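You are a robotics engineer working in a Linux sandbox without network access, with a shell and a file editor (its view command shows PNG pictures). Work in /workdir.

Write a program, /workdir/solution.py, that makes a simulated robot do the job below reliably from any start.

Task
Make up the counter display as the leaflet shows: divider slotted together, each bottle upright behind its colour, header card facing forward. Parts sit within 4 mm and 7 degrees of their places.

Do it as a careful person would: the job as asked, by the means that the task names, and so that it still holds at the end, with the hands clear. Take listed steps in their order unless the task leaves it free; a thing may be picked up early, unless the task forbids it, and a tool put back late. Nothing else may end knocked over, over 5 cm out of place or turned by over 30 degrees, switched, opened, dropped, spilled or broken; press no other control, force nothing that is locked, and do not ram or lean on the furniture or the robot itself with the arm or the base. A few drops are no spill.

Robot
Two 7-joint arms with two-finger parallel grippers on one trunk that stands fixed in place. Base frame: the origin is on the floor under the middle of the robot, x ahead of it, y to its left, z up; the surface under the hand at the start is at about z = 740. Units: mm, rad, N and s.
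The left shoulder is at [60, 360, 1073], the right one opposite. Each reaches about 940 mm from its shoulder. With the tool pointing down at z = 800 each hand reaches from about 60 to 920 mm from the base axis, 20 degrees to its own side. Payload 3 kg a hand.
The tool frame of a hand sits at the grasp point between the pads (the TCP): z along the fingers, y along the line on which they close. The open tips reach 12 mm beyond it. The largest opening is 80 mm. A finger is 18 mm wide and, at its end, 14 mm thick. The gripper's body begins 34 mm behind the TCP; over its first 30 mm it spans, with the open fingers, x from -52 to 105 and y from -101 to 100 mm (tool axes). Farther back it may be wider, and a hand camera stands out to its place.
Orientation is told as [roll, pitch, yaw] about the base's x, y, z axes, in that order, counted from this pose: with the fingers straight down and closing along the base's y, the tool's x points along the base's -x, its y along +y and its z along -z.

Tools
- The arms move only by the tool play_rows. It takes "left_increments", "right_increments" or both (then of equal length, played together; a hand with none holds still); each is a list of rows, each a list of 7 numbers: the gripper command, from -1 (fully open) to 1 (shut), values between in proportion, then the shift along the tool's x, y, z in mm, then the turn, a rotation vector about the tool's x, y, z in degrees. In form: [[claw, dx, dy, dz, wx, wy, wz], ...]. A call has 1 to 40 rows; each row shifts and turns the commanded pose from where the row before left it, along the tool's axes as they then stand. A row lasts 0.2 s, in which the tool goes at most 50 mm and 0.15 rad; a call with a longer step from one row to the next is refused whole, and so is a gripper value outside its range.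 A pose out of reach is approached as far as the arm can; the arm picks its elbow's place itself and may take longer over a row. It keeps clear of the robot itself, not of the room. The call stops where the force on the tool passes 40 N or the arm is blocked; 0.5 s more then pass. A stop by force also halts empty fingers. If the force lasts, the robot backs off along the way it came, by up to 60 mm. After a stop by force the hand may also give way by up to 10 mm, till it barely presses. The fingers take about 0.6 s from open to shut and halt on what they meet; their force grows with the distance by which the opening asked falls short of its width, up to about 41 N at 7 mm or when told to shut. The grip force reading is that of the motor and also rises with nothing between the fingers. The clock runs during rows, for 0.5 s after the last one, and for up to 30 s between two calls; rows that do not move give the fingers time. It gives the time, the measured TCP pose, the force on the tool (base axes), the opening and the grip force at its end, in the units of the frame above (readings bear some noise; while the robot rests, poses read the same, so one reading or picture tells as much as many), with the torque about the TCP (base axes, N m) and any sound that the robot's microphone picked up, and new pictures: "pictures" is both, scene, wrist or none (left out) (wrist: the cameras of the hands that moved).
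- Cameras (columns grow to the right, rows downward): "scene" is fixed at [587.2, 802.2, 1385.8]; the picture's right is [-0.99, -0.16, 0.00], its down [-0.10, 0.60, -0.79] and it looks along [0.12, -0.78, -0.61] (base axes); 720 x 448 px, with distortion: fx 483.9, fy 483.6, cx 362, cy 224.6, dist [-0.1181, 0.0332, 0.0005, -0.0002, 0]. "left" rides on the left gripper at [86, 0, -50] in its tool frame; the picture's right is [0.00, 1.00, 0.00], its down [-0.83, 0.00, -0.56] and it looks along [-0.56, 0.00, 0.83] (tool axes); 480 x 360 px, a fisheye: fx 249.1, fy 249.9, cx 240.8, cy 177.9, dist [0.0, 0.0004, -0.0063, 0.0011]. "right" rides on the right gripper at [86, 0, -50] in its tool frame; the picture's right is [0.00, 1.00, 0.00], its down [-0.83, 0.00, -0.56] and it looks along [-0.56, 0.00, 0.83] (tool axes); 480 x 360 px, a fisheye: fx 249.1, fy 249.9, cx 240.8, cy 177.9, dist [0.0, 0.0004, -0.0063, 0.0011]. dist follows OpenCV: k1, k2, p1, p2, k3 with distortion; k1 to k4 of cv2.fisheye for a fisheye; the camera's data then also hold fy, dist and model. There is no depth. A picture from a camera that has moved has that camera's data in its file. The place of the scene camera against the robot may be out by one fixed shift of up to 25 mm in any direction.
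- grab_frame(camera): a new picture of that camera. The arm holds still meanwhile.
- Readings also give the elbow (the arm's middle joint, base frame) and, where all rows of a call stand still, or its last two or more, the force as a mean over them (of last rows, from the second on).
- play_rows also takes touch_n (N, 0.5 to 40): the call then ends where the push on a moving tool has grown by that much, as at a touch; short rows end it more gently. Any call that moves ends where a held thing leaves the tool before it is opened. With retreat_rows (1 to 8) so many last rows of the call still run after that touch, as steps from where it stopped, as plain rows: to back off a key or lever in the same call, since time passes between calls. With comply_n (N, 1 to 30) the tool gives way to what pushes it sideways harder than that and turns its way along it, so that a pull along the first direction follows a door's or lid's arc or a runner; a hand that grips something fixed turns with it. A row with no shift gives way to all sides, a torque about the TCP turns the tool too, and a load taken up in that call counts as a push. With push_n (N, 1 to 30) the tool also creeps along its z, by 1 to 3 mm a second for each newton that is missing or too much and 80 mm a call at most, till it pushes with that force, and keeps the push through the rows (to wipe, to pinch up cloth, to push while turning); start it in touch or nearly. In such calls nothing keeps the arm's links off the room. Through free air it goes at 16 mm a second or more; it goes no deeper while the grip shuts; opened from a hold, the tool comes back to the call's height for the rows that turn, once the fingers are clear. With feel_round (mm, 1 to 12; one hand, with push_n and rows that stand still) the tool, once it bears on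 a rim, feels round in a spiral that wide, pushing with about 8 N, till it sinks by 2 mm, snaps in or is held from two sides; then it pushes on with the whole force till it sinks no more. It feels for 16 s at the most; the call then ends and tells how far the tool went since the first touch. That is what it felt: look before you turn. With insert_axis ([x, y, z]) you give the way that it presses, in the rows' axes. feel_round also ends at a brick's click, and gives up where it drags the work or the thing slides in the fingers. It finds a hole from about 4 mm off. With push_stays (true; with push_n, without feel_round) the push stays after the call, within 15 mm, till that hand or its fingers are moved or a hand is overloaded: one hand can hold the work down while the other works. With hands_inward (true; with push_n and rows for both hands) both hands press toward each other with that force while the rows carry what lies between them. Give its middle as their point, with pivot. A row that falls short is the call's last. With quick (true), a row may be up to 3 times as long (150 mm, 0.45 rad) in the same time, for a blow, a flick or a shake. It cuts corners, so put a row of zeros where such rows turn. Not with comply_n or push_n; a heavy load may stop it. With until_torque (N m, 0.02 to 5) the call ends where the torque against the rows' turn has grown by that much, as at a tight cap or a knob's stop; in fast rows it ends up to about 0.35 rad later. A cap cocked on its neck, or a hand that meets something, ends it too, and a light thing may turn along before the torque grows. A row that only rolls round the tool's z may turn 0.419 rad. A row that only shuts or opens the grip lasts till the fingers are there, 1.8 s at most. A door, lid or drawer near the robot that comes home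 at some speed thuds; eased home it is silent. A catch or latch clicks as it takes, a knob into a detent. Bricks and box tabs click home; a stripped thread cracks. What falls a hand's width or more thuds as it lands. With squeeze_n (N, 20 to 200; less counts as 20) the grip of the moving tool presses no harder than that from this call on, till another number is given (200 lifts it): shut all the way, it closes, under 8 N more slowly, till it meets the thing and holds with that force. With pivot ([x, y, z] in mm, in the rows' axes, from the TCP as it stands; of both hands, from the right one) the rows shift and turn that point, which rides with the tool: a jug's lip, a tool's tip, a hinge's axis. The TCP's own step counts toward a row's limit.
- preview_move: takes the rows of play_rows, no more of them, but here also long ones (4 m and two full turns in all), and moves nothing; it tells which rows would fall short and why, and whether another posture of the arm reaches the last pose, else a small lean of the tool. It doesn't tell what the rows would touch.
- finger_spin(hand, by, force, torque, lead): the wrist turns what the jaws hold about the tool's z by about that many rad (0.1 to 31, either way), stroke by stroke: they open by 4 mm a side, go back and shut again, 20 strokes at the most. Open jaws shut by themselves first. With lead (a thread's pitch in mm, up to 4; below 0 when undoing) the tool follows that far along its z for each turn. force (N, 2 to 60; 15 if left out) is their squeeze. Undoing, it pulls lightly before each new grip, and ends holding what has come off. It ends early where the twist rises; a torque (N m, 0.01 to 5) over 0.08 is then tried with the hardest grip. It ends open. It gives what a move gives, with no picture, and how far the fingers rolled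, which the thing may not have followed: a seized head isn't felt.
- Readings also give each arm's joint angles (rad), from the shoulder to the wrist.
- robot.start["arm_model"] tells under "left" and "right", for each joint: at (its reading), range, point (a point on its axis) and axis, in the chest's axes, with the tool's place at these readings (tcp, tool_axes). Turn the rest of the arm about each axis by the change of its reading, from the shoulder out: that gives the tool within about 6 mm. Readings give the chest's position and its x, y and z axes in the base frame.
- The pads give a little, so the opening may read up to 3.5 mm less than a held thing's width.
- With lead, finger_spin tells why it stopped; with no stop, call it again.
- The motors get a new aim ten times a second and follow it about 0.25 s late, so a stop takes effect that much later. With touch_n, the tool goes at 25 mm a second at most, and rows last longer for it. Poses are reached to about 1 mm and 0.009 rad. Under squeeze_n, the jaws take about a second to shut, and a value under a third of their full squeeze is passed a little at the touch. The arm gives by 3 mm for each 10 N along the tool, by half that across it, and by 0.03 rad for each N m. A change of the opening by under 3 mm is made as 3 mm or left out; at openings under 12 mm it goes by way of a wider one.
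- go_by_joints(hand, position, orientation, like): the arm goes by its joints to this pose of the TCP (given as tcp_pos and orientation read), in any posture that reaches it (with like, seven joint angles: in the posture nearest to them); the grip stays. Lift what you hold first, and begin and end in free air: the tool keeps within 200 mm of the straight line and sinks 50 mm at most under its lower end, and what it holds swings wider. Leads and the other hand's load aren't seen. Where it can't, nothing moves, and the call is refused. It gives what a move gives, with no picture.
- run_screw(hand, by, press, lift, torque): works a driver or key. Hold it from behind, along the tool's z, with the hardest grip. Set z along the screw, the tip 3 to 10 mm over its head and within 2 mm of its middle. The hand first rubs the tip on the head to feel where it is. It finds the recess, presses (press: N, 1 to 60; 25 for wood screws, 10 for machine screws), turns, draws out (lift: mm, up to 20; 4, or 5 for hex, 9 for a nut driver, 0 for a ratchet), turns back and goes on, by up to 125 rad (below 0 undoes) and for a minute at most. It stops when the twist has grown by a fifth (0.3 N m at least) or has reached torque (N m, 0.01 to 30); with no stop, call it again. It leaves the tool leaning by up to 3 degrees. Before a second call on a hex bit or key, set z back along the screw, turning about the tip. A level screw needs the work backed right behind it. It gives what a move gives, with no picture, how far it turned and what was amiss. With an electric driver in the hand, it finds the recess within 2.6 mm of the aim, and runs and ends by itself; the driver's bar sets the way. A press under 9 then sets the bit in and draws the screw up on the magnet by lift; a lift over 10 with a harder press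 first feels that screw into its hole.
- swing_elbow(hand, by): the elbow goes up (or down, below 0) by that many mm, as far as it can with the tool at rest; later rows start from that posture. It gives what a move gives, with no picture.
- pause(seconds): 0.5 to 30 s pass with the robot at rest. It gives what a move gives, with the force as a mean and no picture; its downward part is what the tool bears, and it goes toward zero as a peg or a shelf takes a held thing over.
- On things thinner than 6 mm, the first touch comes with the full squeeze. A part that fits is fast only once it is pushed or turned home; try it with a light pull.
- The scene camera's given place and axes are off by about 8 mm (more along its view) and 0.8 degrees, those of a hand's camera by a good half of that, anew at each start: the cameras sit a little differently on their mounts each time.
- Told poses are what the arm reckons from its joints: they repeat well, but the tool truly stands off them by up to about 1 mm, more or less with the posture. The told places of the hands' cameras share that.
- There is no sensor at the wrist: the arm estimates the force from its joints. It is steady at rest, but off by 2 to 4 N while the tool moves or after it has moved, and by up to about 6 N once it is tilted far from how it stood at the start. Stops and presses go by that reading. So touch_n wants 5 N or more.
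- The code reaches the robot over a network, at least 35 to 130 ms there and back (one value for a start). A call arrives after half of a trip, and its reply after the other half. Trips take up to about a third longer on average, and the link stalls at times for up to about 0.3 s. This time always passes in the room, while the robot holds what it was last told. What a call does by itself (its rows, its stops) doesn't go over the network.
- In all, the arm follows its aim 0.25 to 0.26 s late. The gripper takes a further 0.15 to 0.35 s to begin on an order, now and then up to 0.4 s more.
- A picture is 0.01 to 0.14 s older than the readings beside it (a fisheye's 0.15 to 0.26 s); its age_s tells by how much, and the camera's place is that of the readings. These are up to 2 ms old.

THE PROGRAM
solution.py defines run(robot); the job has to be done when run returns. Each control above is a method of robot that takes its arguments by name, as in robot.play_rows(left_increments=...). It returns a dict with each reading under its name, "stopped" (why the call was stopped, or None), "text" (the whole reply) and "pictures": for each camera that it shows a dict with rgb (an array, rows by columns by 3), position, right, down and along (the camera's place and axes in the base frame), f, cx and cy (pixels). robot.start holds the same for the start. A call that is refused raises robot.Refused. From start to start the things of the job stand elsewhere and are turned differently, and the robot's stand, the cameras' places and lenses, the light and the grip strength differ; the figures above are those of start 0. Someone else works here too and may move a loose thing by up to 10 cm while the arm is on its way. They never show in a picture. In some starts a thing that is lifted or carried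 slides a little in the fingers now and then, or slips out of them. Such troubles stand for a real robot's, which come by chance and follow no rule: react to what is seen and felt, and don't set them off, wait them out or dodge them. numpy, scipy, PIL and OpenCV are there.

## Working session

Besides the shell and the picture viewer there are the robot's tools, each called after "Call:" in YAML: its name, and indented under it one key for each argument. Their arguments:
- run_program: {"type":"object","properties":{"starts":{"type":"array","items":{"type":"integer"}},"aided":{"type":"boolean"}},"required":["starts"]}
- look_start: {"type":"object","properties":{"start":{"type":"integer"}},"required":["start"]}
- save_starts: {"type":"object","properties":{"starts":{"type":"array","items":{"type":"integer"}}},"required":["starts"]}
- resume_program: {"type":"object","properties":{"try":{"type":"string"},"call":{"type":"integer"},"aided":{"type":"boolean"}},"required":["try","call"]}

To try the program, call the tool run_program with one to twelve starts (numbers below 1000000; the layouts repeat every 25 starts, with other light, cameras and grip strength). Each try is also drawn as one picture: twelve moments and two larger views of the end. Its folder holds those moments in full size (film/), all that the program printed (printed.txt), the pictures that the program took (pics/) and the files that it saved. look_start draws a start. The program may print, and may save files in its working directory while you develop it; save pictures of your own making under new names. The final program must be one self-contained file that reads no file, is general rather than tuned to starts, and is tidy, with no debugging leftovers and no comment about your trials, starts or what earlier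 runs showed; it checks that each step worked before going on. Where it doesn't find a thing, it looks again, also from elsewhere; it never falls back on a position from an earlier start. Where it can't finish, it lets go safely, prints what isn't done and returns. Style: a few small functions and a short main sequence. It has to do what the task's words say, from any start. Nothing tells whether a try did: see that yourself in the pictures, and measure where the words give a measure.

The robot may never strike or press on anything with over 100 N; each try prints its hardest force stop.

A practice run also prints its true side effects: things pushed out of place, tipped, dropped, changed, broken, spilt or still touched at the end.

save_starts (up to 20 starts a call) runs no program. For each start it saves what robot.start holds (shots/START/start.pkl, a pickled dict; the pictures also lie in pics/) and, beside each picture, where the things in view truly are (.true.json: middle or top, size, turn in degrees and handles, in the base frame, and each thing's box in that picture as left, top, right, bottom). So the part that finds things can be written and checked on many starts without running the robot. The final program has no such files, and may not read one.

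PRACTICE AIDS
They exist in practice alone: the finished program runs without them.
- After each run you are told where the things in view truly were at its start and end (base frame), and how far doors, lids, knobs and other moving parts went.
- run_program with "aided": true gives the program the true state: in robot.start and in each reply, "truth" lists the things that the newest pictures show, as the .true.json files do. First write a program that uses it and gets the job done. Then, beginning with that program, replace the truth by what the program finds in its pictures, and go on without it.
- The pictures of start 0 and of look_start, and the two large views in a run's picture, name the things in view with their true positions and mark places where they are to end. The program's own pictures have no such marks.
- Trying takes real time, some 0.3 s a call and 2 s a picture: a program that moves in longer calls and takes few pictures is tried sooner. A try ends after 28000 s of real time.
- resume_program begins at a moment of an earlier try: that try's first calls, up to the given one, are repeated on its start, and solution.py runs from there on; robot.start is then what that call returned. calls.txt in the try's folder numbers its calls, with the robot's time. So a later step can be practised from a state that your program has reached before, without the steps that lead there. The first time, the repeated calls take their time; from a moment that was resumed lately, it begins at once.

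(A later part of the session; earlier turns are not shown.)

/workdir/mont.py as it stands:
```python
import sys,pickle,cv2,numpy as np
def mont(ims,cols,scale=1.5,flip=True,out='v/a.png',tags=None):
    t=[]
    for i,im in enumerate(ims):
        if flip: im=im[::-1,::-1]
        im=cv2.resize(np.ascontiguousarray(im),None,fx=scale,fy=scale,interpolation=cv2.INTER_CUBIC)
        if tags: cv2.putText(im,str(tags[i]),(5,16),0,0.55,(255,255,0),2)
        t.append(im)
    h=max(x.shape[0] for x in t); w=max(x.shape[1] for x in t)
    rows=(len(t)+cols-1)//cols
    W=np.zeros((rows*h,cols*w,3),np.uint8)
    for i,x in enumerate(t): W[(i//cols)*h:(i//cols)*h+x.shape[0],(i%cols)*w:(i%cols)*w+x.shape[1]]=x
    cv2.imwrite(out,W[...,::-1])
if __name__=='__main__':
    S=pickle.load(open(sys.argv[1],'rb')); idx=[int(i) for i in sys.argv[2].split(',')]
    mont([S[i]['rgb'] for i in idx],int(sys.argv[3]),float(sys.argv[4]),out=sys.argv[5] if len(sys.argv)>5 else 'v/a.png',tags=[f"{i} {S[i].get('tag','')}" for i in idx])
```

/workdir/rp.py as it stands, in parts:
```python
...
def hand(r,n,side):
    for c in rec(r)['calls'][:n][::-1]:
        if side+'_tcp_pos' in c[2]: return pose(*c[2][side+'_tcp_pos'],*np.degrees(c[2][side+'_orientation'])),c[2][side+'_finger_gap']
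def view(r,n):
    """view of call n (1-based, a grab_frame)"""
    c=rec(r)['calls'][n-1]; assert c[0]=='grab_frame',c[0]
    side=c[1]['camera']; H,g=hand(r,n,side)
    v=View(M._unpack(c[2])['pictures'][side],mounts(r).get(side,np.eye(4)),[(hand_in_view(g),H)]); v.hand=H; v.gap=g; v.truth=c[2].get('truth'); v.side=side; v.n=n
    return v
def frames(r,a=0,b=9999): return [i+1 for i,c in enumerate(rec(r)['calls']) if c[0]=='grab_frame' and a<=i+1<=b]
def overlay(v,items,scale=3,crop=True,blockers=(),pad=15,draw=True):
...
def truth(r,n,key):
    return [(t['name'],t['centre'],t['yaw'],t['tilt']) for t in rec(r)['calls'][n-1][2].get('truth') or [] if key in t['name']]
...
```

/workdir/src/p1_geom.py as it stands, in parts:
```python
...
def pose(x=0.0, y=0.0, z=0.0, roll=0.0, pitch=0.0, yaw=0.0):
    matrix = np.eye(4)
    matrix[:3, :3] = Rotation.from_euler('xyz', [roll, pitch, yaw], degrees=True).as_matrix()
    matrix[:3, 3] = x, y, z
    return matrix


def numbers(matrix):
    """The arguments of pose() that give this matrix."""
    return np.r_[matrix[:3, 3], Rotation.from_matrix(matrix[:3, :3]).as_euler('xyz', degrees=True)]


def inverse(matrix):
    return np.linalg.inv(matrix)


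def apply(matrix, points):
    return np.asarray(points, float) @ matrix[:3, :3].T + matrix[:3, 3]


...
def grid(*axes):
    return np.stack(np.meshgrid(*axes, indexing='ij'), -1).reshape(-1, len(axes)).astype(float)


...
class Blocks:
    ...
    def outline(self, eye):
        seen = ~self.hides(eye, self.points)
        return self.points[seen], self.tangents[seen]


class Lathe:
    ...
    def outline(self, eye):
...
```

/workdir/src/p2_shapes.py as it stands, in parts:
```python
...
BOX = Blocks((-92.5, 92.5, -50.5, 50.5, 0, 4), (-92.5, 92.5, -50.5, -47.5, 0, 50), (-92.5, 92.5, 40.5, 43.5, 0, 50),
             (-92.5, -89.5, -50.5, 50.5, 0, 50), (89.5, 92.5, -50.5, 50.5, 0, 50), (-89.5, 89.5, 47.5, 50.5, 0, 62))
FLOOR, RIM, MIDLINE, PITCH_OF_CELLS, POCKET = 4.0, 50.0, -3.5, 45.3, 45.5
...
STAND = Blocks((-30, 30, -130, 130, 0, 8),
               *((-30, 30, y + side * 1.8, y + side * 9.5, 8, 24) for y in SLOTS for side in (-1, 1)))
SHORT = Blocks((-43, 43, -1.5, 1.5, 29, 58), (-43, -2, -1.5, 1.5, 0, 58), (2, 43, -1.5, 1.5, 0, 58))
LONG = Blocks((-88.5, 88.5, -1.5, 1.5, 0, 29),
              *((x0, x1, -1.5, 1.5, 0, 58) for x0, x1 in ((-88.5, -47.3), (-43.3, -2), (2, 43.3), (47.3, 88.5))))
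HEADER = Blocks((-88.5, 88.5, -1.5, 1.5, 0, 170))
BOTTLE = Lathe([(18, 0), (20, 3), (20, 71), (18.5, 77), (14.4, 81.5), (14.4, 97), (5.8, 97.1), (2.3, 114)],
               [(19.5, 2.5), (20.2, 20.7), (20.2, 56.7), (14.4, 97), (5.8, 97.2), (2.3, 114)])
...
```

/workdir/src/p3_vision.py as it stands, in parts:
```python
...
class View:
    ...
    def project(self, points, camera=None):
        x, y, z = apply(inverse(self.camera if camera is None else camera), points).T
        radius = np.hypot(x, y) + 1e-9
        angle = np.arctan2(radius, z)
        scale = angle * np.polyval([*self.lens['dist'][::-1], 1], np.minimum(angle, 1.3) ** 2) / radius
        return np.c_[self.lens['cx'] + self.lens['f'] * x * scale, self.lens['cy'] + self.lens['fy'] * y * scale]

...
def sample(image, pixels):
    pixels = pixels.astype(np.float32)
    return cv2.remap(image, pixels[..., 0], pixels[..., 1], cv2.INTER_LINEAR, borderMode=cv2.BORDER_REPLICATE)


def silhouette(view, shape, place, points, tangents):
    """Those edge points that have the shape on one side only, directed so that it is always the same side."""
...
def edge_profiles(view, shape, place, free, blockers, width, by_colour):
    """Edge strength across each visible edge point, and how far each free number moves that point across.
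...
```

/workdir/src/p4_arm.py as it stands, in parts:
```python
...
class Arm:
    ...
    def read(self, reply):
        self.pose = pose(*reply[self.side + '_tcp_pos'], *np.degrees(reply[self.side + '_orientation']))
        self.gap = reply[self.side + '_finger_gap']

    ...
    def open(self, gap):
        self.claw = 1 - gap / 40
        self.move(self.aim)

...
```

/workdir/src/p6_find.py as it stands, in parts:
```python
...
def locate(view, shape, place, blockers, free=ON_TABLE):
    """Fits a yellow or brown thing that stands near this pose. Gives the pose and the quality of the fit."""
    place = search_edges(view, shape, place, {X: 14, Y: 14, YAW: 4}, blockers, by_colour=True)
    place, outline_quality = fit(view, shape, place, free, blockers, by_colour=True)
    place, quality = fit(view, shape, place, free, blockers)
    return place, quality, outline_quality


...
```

```bash
cd /workdir; ./lg 016_start0 150 170 all; echo; ./lg 016_start1 60 ; python rp.py 016_start0 150-175 4 1.0 120,0,360,360; cp v/a.png v/b.png;  python rp.py 016_start1 60-125 4 0.65; python -c "
from rp import *
for n in frames('016_start0',140,175): print(n,truth('016_start0',n,'long'),truth('016_start0',n,'short')[:1],truth('016_start0',n,'box'))"
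```

```text
150   l [614.7 297.4 795.0 0.3 0.0 -75.1] e [-0.4 -0.4 -0.2 -0.2 0.1 -0.0] g 21.60 F (1.20 0.80 -1.00) 
151   l [614.6 297.5 794.9 0.3 0.0 -75.1] e [-0.3 -0.3 -0.1 -0.2 0.1 -0.0] g 3.00 F (1.00 0.90 -0.90) 
151 in_hand [-20.5 0.6 -46.8 0.2 -0.1 0.0]
152   l [614.5 297.5 824.9 0.2 0.1 -75.1] e [-0.0 -0.5 -0.0 -0.2 0.1 -0.0] g 3.00 F (0.50 1.70 -1.00) 
153   l [614.3 297.5 990.0 0.2 0.1 -75.1] e [0.1 -0.5 0.0 -0.0 -0.1 -0.0] g 3.00 F (-0.10 0.50 -0.10) 
154   l [645.2 65.6 990.0 0.0 0.1 -132.2] e [0.7 0.3 0.3 0.2 -0.1 0.0] g 3.00 F (2.10 0.90 -1.10) 
155   l [645.2 65.6 865.8 0.0 0.1 -132.2] e [0.7 -0.2 0.2 0.2 -0.1 0.0] g 3.00 F (0.50 1.40 1.20) 
157 find_box [661.1 83.7 -42.1] moved [0.3 -0.0 0.1] 0.93 0.83
157 card_in_hand [-20.5 0.5 -46.8 -0.0 -0.1 0.2] 0.76 [-2.2 0.1 1.5 -0.0 0.7 0.1] 0.77
158   l [643.0 63.5 856.6 -0.0 5.1 -132.3] e [-0.4 0.3 0.5 0.0 -0.0 -0.2] g 3.00 F (-1.50 1.50 0.00) 
160 snap
161   l [644.8 65.5 793.8 0.0 0.1 -132.3] e [2.0 0.4 40.3 0.1 2.2 0.4] g 3.00 F (2.40 0.50 1.00) TOUCH 10
161 seated [0.6 0.4 44.1 0.1 2.2 0.4]
163 snap
164   l [643.7 63.7 865.0 0.1 2.3 -131.9] e [-0.2 -0.5 -1.3 -0.3 -0.5 -0.2] g 3.00 F (1.10 0.40 0.00) 
166 find_box [660.7 83.6 -42.1] moved [-0.3 -0.4 -0.0] 0.88 0.78
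166 card_in_hand [-20.5 0.5 -46.8 -0.0 -0.1 0.3] 0.71 [-3.8 0.1 2.7 0.0 1.3 0.0] 0.94
167   l [642.5 63.5 856.6 -0.0 5.1 -132.4] e [-0.4 -0.8 -0.0 0.1 -0.3 -0.3] g 3.00 F (0.60 -0.20 1.10) 
169 snap
170   l [644.3 65.4 793.8 0.0 0.1 -132.4] e [0.8 -0.2 0.1 0.2 -0.1 -0.2] g 3.00 F (1.40 1.50 -0.50) TOUCH 21
170 seated [1.2 0.1 3.1 0.2 -0.1 -0.2]

63 find_stand [731.0 238.5 -75.1] moved [4.8 10.0 -3.1] 0.76 0.68
63 find_card short strip 1 [0.2 -110.0 8.0 -0.4 0.0 -0.0] 0.97
63 plan (-150.00 -30.00 0.00 0.00)
68 find_box [809.5 71.4 -19.2] moved [0.1 0.3 0.1] 0.66 0.65
81 find_box [678.1 61.1 -17.8] moved [11.1 25.0 1.6] 0.31 0.21
86 find_box [694.2 56.1 -18.7] moved [16.9 0.1 -0.9] 0.38 0.30
86 labels [-7.7 3.1 -5.9 5.5 11.1 13.0 7.9 20.3]
86 (blue white pink orange)
90 find_stand [732.1 238.8 -75.0] moved [0.0 1.1 0.1] 0.71 0.64
90 find_card header [0.2 108.9 8.0 0.9 0.0 0.0] 0.89
95 in_hand [39.9 -0.0 -155.1 0.1 0.1 -0.1]
103 find_stand [733.1 240.1 -74.8] moved [-1.0 1.3 0.2] 0.71 0.65
103 find_card long strip [0.4 54.4 8.0 -0.2 0.0 -0.0] 0.87
109 in_hand [-55.9 0.1 -46.8 -0.1 0.0 -0.1]
115 find_box [705.3 52.0 -18.7] moved [11.8 -0.3 0.0] 0.27 0.35
115 card_in_hand [-55.9 0.6 -46.8 0.0 0.0 0.4] 0.43 [-3.7 -0.1 3.1 0.0 1.9 0.2] 0.52
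119 seated [-2.7 0.5 48.7 0.3 4.0 -0.3]
124 find_box [717.6 47.8 -18.5] moved [13.0 0.0 0.2] 0.36 0.43
124 card_in_hand [-55.9 0.4 -46.8 -0.0 0.0 -0.0] 0.70 [-7.5 0.0 5.6 0.0 4.0 0.0] 0.84
128 seated [-2.9 0.5 49.7 -0.1 4.3 -0.1]
133 find_box [723.4 45.5 -18.5] moved [6.2 -0.4 0.1] 0.39 0.47
133 card_in_hand [-55.9 0.4 -46.8 0.0 0.0 0.0] 0.60 [-8.1 0.0 6.0 0.0 4.0 0.0] 0.82
137 seated [-2.7 0.1 49.5 -0.1 4.0 -0.1]
142 find_box [722.1 45.8 -18.5] moved [-1.4 -0.1 0.0] 0.38 0.48
142 card_in_hand [-55.9 0.5 -46.8 0.0 0.0 0.2] 0.68 [-8.0 -0.0 6.2 0.0 4.0 0.1] 0.81
146 seated [-2.5 0.3 49.4 -0.0 4.0 0.1]
149 Traceback (most recent call last):
149 cpu 21.18
140 [('long divider strip', [657.0, 81.0, 773.0], 138.0, 0)] [('short divider strip', [608.0, 318.0, 777.0], -75.0, 0)] [('counter box', [659.0, 84.0, 771.0], -42.0, 0)]
145 [('long divider strip', [657.0, 81.0, 773.0], 138.0, 0)] [('short divider strip', [608.0, 318.0, 777.0], -75.0, 0)] [('counter box', [659.0, 84.0, 771.0], -42.0, 0)]
157 [('long divider strip', [657.0, 81.0, 773.0], 138.0, 0)] [('short divider strip', [659.0, 82.0, 848.0], -132.0, 0)] [('counter box', [659.0, 84.0, 771.0], -42.0, 0)]
160 [('long divider strip', [657.0, 81.0, 773.0], 138.0, 0)] [('short divider strip', [658.0, 81.0, 841.0], -132.0, 5)] [('counter box', [659.0, 84.0, 771.0], -42.0, 0)]
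163 [('long divider strip', [666.0, 90.0, 745.0], 138.0, 90)] [('short divider strip', [658.0, 80.0, 817.0], -132.0, 3)] [('counter box', [659.0, 83.0, 771.0], -42.0, 0)]
166 [('long divider strip', [666.0, 90.0, 745.0], 138.0, 90)] [('short divider strip', [657.0, 80.0, 847.0], -132.0, 2)] [('counter box', [659.0, 83.0, 771.0], -42.0, 0)]
169 [('long divider strip', [666.0, 90.0, 745.0], 138.0, 90)] [('short divider strip', [657.0, 80.0, 841.0], -133.0, 5)] [('counter box', [659.0, 83.0, 771.0], -42.0, 0)]
172 [('long divider strip', [667.0, 91.0, 745.0], 138.0, 90)] [('short divider strip', [657.0, 81.0, 776.0], -133.0, 0)] [('counter box', [660.0, 84.0, 771.0], -42.0, 0)]
175 [('long divider strip', [667.0, 91.0, 745.0], 138.0, 90)] [('short divider strip', [658.0, 81.0, 848.0], -133.0, 0)] [('counter box', [660.0, 84.0, 771.0], -42.0, 0)]
```

View /workdir/v/b.png

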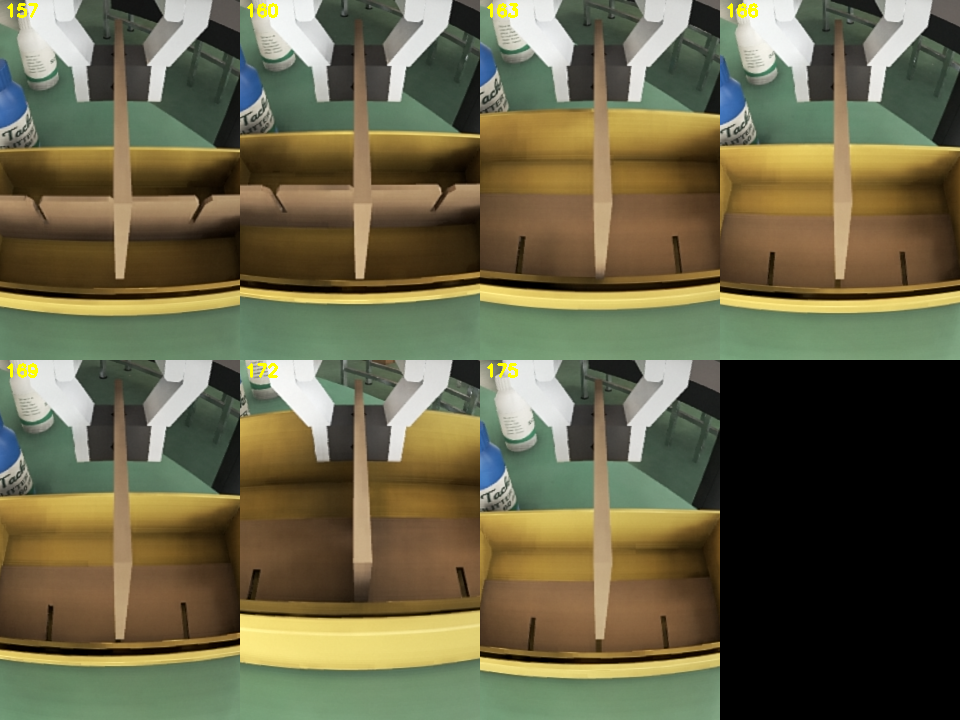

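View /workdir/v/a.png

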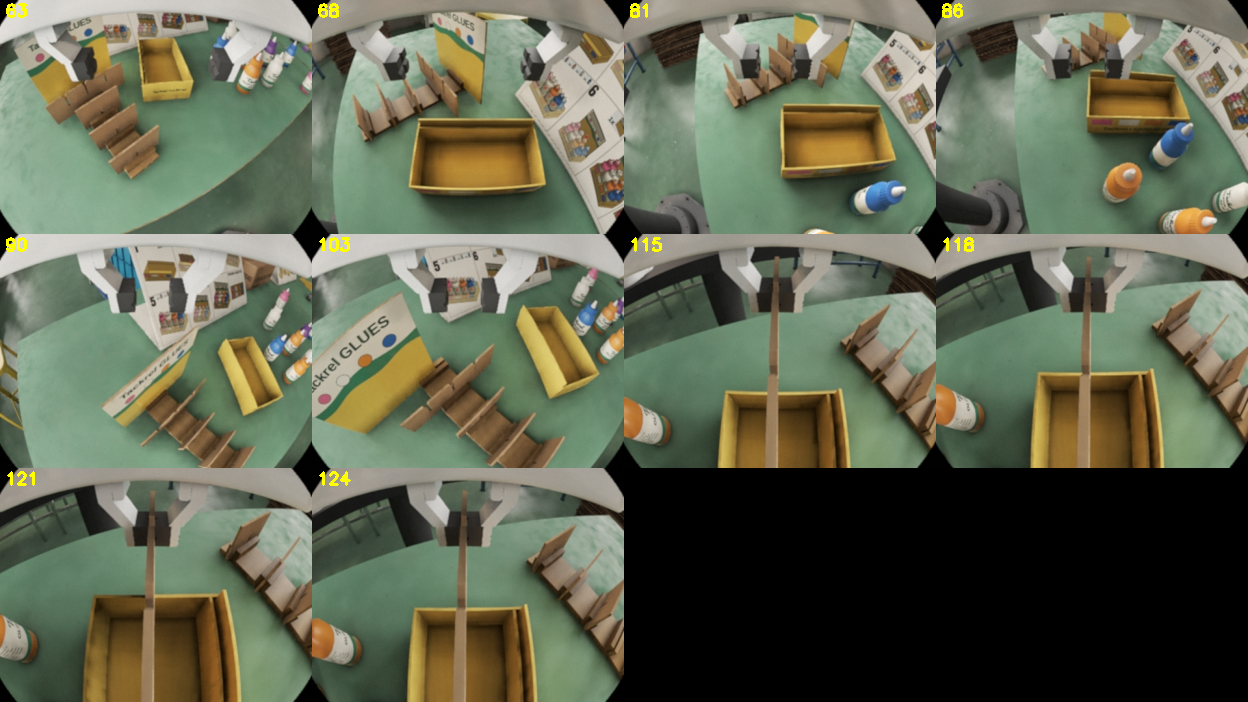

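```bash
cd /workdir; ./lg 016_start1 69 81 all | cut -c1-130; python - <<'E'
from rp import *
r='016_start0'
v=view(r,157); P=v.hand@pose(-20.5,0.5,-46.8,0,-0.1,0.2)
a=overlay(v,[(SHORT,P)],5,pad=10)
v=view(r,140); B=pose(661,83.6,740,yaw=-42.1)
pl=B@pose(0.6,MIDLINE,4)
def rect(v,pl,x0,x1,z0,z1,y,s=8):
    xs=np.arange(x0,x1,1/s); zs=np.arange(z1,z0,-1/s); pts=apply(pl,grid(xs,[y],zs))
    im=sample(v.rgb,v.project(pts).reshape(len(xs),len(zs),2)).transpose(1,0,2).astype(np.uint8).copy()
    for x in range(int(x0/5)*5,int(x1),5): cv2.line(im,(int((x-x0)*s),0),(int((x-x0)*s),8),(255,0,0))
    for z in range(int(z0/5)*5,int(z1),5): cv2.line(im,(0,int((z1-z)*s)),(8,int((z1-z)*s)),(255,0,0)); cv2.putText(im,str(z),(10,int((z1-z)*s)+4),0,0.4,(255,0,0))
    return im
v=view(r,160)
b=rect(v,pl,30,60,20,65,1.5,12)
v=view('011',frames('011')[-1]); c=cv2.resize(v.rgb[60:300,120:380].astype(np.uint8),None,fx=2.5,fy=2.5,interpolation=cv2.INTER_CUBIC)
h=max(x.shape[0] for x in (a,b,c)); W=np.concatenate([np.pad(x,((0,h-x.shape[0]),(0,5),(0,0))) for x in (a[::-1,::-1],b,c)],1)
cv2.imwrite('v/a.png',W[...,::-1]); print(W.shape)
E
```

```text
69   l [791.5 78.1 940.0 0.0 -0.1 70.5] e [-0.0 0.2 0.2 -0.0 -0.2 -0.2] g 21.70 F (1.00 0.10 0.50) 
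70   l [788.5 79.2 960.0 -0.0 -0.1 70.5] e [0.1 -0.4 -1.1 0.1 -0.1 -0.2] g 21.70 F (1.00 0.70 0.40) 
71   l [729.9 119.6 960.0 0.0 0.0 70.8] e [-1.2 -0.9 -0.1 -0.2 0.1 -0.0] g 21.70 F (1.00 0.50 0.40) 
72   l [729.9 119.6 822.0 0.0 0.0 70.8] e [-0.3 0.2 0.5 0.0 0.1 0.1] g 21.70 F (0.80 0.50 -0.40) 
73   l [729.9 119.6 787.0 0.0 0.0 70.8] e [-0.3 -0.2 0.0 0.0 0.1 0.1] g 21.70 F (1.40 -1.90 1.00) 
74   l [729.9 119.5 787.0 0.0 0.0 70.8] e [-0.3 -0.0 -0.2 -0.0 0.1 0.0] g 0.00 F (1.40 -1.80 1.00) 
75   l [729.9 119.4 787.0 -0.0 0.1 70.8] e [-0.2 -0.0 -0.2 -0.0 0.1 0.0] g 22.00 F (1.40 -1.90 1.00) 
76   l [729.9 119.6 822.0 0.0 0.0 70.8] e [0.7 0.5 -0.3 0.0 0.1 0.1] g 22.00 F (2.10 -1.10 0.20) 
77   l [729.9 119.8 960.0 0.0 0.0 70.8] e [0.2 0.6 0.0 0.1 0.1 0.0] g 22.00 F (2.00 -1.10 -1.30) 
78   l [659.3 41.2 960.0 0.0 0.0 70.6] e [1.1 0.3 -0.6 0.0 0.0 0.3] g 22.00 F (2.20 0.40 -0.10) 
79   l [659.3 41.2 940.0 0.0 0.0 70.6] e [-0.3 -0.4 0.0 0.0 0.1 0.2] g 22.00 F (2.50 -1.40 -0.40) 
81 find_box [678.1 61.1 -17.8] moved [11.1 25.0 1.6] 0.31 0.21
(1374, 1213, 3)
```

View /workdir/v/a.png

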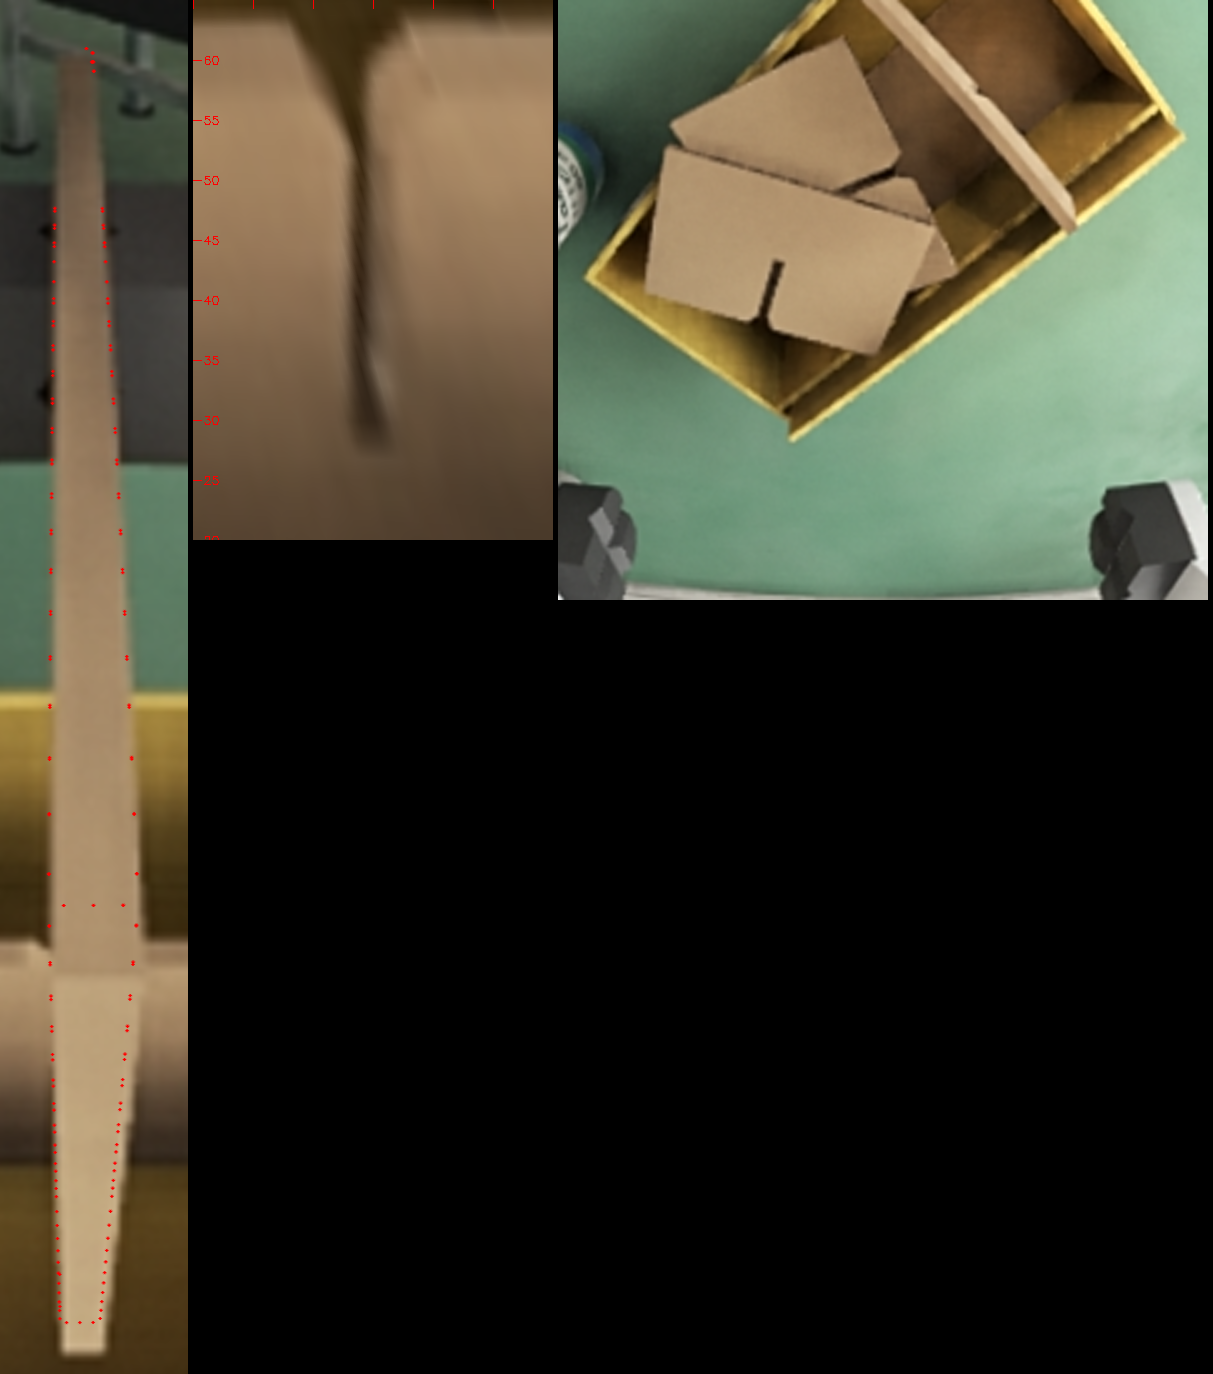

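```bash
cd /workdir; cat > t_b.py <<'E'
from rp import *
import time
# quality of right / wrong locks, stand alone vs union, wide search
def tr(v,key):
    t=[t for t in v.truth or [] if key in t['name']]
    return t and pose(t[0]['centre'][0],t[0]['centre'][1],740,yaw=t[0]['yaw'])
def things(v,skip):
    out=[]
    for t in v.truth:
        n=t['name']; c=t['centre']
        if skip in n: continue
        sh=BOTTLE if 'bottle' in n else LONG if 'long' in n else SHORT if 'short' in n else HEADER if 'header' in n else None
        if sh is None or t['tilt']>10: continue
        out.append((sh,pose(c[0],c[1],t['foot_top_z'][0]+(4.7 if sh is HEADER and t['tilt']>2 else 0),yaw=t['yaw'])))
    return out
rng=np.random.default_rng(0)
for r in ('012','016_start1'):
  for key,sh in (('counter box',BOX),('strip stand',STAND)):
    good=[];bad=[]
    for n in frames(r,60)[::2]:
        v=view(r,n); P=tr(v,key)
        if P is None or isinstance(P,list) or np.hypot(*(P-v.hand)[:2,3])>170: continue
        bl=things(v,key)
        p,q,oq=locate(v,sh,P@pose(*rng.normal(0,3,2),yaw=rng.normal()),bl)
        e=numbers(inverse(P)@p); good.append('%d:%.2f/%.2f(%.0f)'%(n,q,oq,np.hypot(e[0],e[1])))
        w=[]
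        for d in ((30,0),(55,0),(0,30),(0,55),(-40,-40)):
            p,q,oq=locate(v,sh,P@pose(*d),bl); e=numbers(inverse(P)@p)
            if np.hypot(e[0],e[1])>4: w.append((q+oq,q,oq))
        bad.append('%.2f/%.2f'%max(w)[1:])
    print(r,key,'\n good',*good,'\n bad',*bad)
E
python t_b.py; ./lg 016_start1 0 60
```

```text
012 counter box 
 good 82:0.90/0.87(1) 116:0.95/0.97(2) 123:0.96/0.75(2) 134:0.86/0.77(2) 151:0.94/0.78(2) 158:0.86/0.77(3) 186:0.91/0.72(3) 198:0.86/0.75(2) 215:0.89/0.87(2) 222:0.85/0.88(1) 251:0.81/0.90(2) 272:0.82/0.75(2) 299:0.84/0.86(1) 320:0.89/0.62(1) 
 bad 0.68/0.45 0.79/0.60 0.87/0.60 0.64/0.41 0.57/0.55 0.39/0.93 0.69/0.56 0.54/0.28 0.34/0.55 0.71/0.72 0.57/0.55 0.45/0.44 0.41/0.40 0.58/0.25
012 strip stand 
 good 63:0.80/0.80(1) 91:0.87/0.76(2) 171:0.86/0.93(2) 
 bad 0.70/0.66 0.86/0.72 0.76/0.60
016_start1 counter box 
 good 81:0.64/0.78(1) 115:0.77/0.97(2) 121:0.68/0.69(2) 127:0.78/0.97(2) 133:0.74/0.98(2) 139:0.67/0.69(3) 145:0.79/0.95(2) 
 bad 0.43/0.31 0.62/0.52 0.58/0.52 0.60/0.61 0.57/0.61 0.49/0.59 0.59/0.62
016_start1 strip stand 
 good 63:0.72/0.60(1) 90:0.72/0.58(2) 
 bad 0.72/0.75 0.60/0.55
26 stand [720.0 240.0 740.0 0.0 0.0 -72.0] 0.68
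26 box [795.0 80.0 740.0 0.0 0.0 160.0] 0.66
42 ways [0.77 0.91 0.58 0.72 0.45 0.48 0.54 0.48 0.89 0.97 0.87 0.95 0.92 0.90 0.90 0.93]
42 mount [-2.5 5.8 0.6 -0.8 0.1 -0.3] box [807.5 73.6 740.0 0.0 0.0 -18.8] 0.15
59 ways [0.79 0.79 0.57 0.95 0.69 0.81 0.65 0.88 0.51 0.66 0.50 0.70 0.52 0.85 0.59 0.70]
59 mount [-0.5 5.2 -3.2 -0.2 -0.3 -0.5] box [809.3 71.2 740.0 0.0 0.0 -19.4] 0.33
59 bottles ((0.75 purple [725.0 -280.0]) (0.72 blue [690.0 -415.0]) (0.71 pink [885.0 -390.0]) (0.71 pink [565.0 -375.0]) (0.70 blue [760.0 -70.0]) (0.69 orange [730.0 -1
  File "solution.py", line 1131, in run
    _run(_REC)
    ~~~~^^^^^^
  File "solution.py", line 1071, in run
    put_card(left, scene, name)
    ~~~~~~~~^^^^^^^^^^^^^^^^^^^
  File "solution.py", line 966, in put_card
    raise Unfinished(f"the {name} doesn't go in")
<run_path>.Unfinished: the long strip doesn't go in
```

```bash
cd /workdir; cat > t_c.py <<'E'
exec(open('t_b.py').read().split('rng=')[0])
def agreement(view,shape,place,blockers,by_colour,tol):
    points, tangents = view.outline(shape, place, blockers)
    if by_colour: points,tangents=silhouette(view,shape,place,points,tangents)
    f=edge_profiles(view,shape,place,[X],blockers,4,by_colour)
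    if f is None: return 0
    s=f[0]; off=np.arange(-16,17)/4
    near=s[:,np.abs(off)<=tol].max(1)
    ok=(near>0.2)&(near>=0.8*s.max(1)) if by_colour else (near>0.2)&((s[:,1:-1]>=s[:,:-2])&(s[:,1:-1]>s[:,2:])&(s[:,1:-1]>0.2))[:,np.abs(off[1:-1])<=tol].any(1)
    return min((ok[np.abs(tangents[:,a])>0.9].sum()+2)/((np.abs(tangents[:,a])>0.9).sum()+4) for a in (0,1))
rng=np.random.default_rng(0)
for r in ('012','016_start1'):
  for key,sh in (('counter box',BOX),('strip stand',STAND)):
    good=[];bad=[]
    for n in frames(r,60):
        v=view(r,n); P=tr(v,key)
        if P is None or isinstance(P,list) or np.hypot(*(P-v.hand)[:2,3])>170: continue
        bl=things(v,key)
        sc=lambda p:[agreement(v,sh,p,bl,c,t) for c,t in ((False,0.8),(False,1.3),(True,1.5))]
        p,q,oq=locate(v,sh,P@pose(*rng.normal(0,3,2),yaw=rng.normal()),bl)
        good.append(sc(p))
        for d in ((30,0),(55,0),(0,30),(0,55),(-40,-40),(0,-55)):
            p,q,oq=locate(v,sh,P@pose(*d),bl); e=numbers(inverse(P)@p)
            if np.hypot(e[0],e[1])>5: bad.append(sc(p))
    good,bad=np.array(good),np.array(bad)
    f=lambda a:np.c_[a,(a[:,1]+a[:,2])/2]
    print(r,key,len(good),'\n good min',np.sort(f(good),0)[:3].T.round(2).tolist(),'\n bad max',np.sort(f(bad),0)[::-1][:3].T.round(2).tolist())
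E
python t_c.py
```

```text
012 counter box 28 
 good min [[0.5, 0.5, 0.71], [0.5, 0.67, 0.82], [0.5, 0.6, 0.9], [0.5, 0.63, 0.9]] 
 bad max [[0.49, 0.48, 0.48], [0.6, 0.55, 0.54], [0.71, 0.6, 0.6], [0.53, 0.51, 0.5]]
012 strip stand 6 
 good min [[0.74, 0.77, 0.8], [0.88, 0.9, 0.93], [0.71, 0.9, 0.9], [0.84, 0.89, 0.91]] 
 bad max [[0.8, 0.8, 0.78], [0.96, 0.88, 0.86], [0.77, 0.69, 0.68], [0.83, 0.78, 0.66]]
016_start1 counter box 15 
 good min [[0.48, 0.5, 0.52], [0.54, 0.62, 0.64], [0.94, 0.94, 0.94], [0.75, 0.78, 0.8]] 
 bad max [[0.54, 0.42, 0.4], [0.56, 0.5, 0.5], [0.37, 0.34, 0.29], [0.42, 0.41, 0.34]]
016_start1 strip stand 3 
 good min [[0.56, 0.62, 0.65], [0.78, 0.8, 0.81], [0.69, 0.73, 0.84], [0.73, 0.76, 0.83]] 
 bad max [[0.62, 0.6, 0.58], [0.71, 0.71, 0.69], [0.87, 0.62, 0.54], [0.78, 0.66, 0.63]]
```

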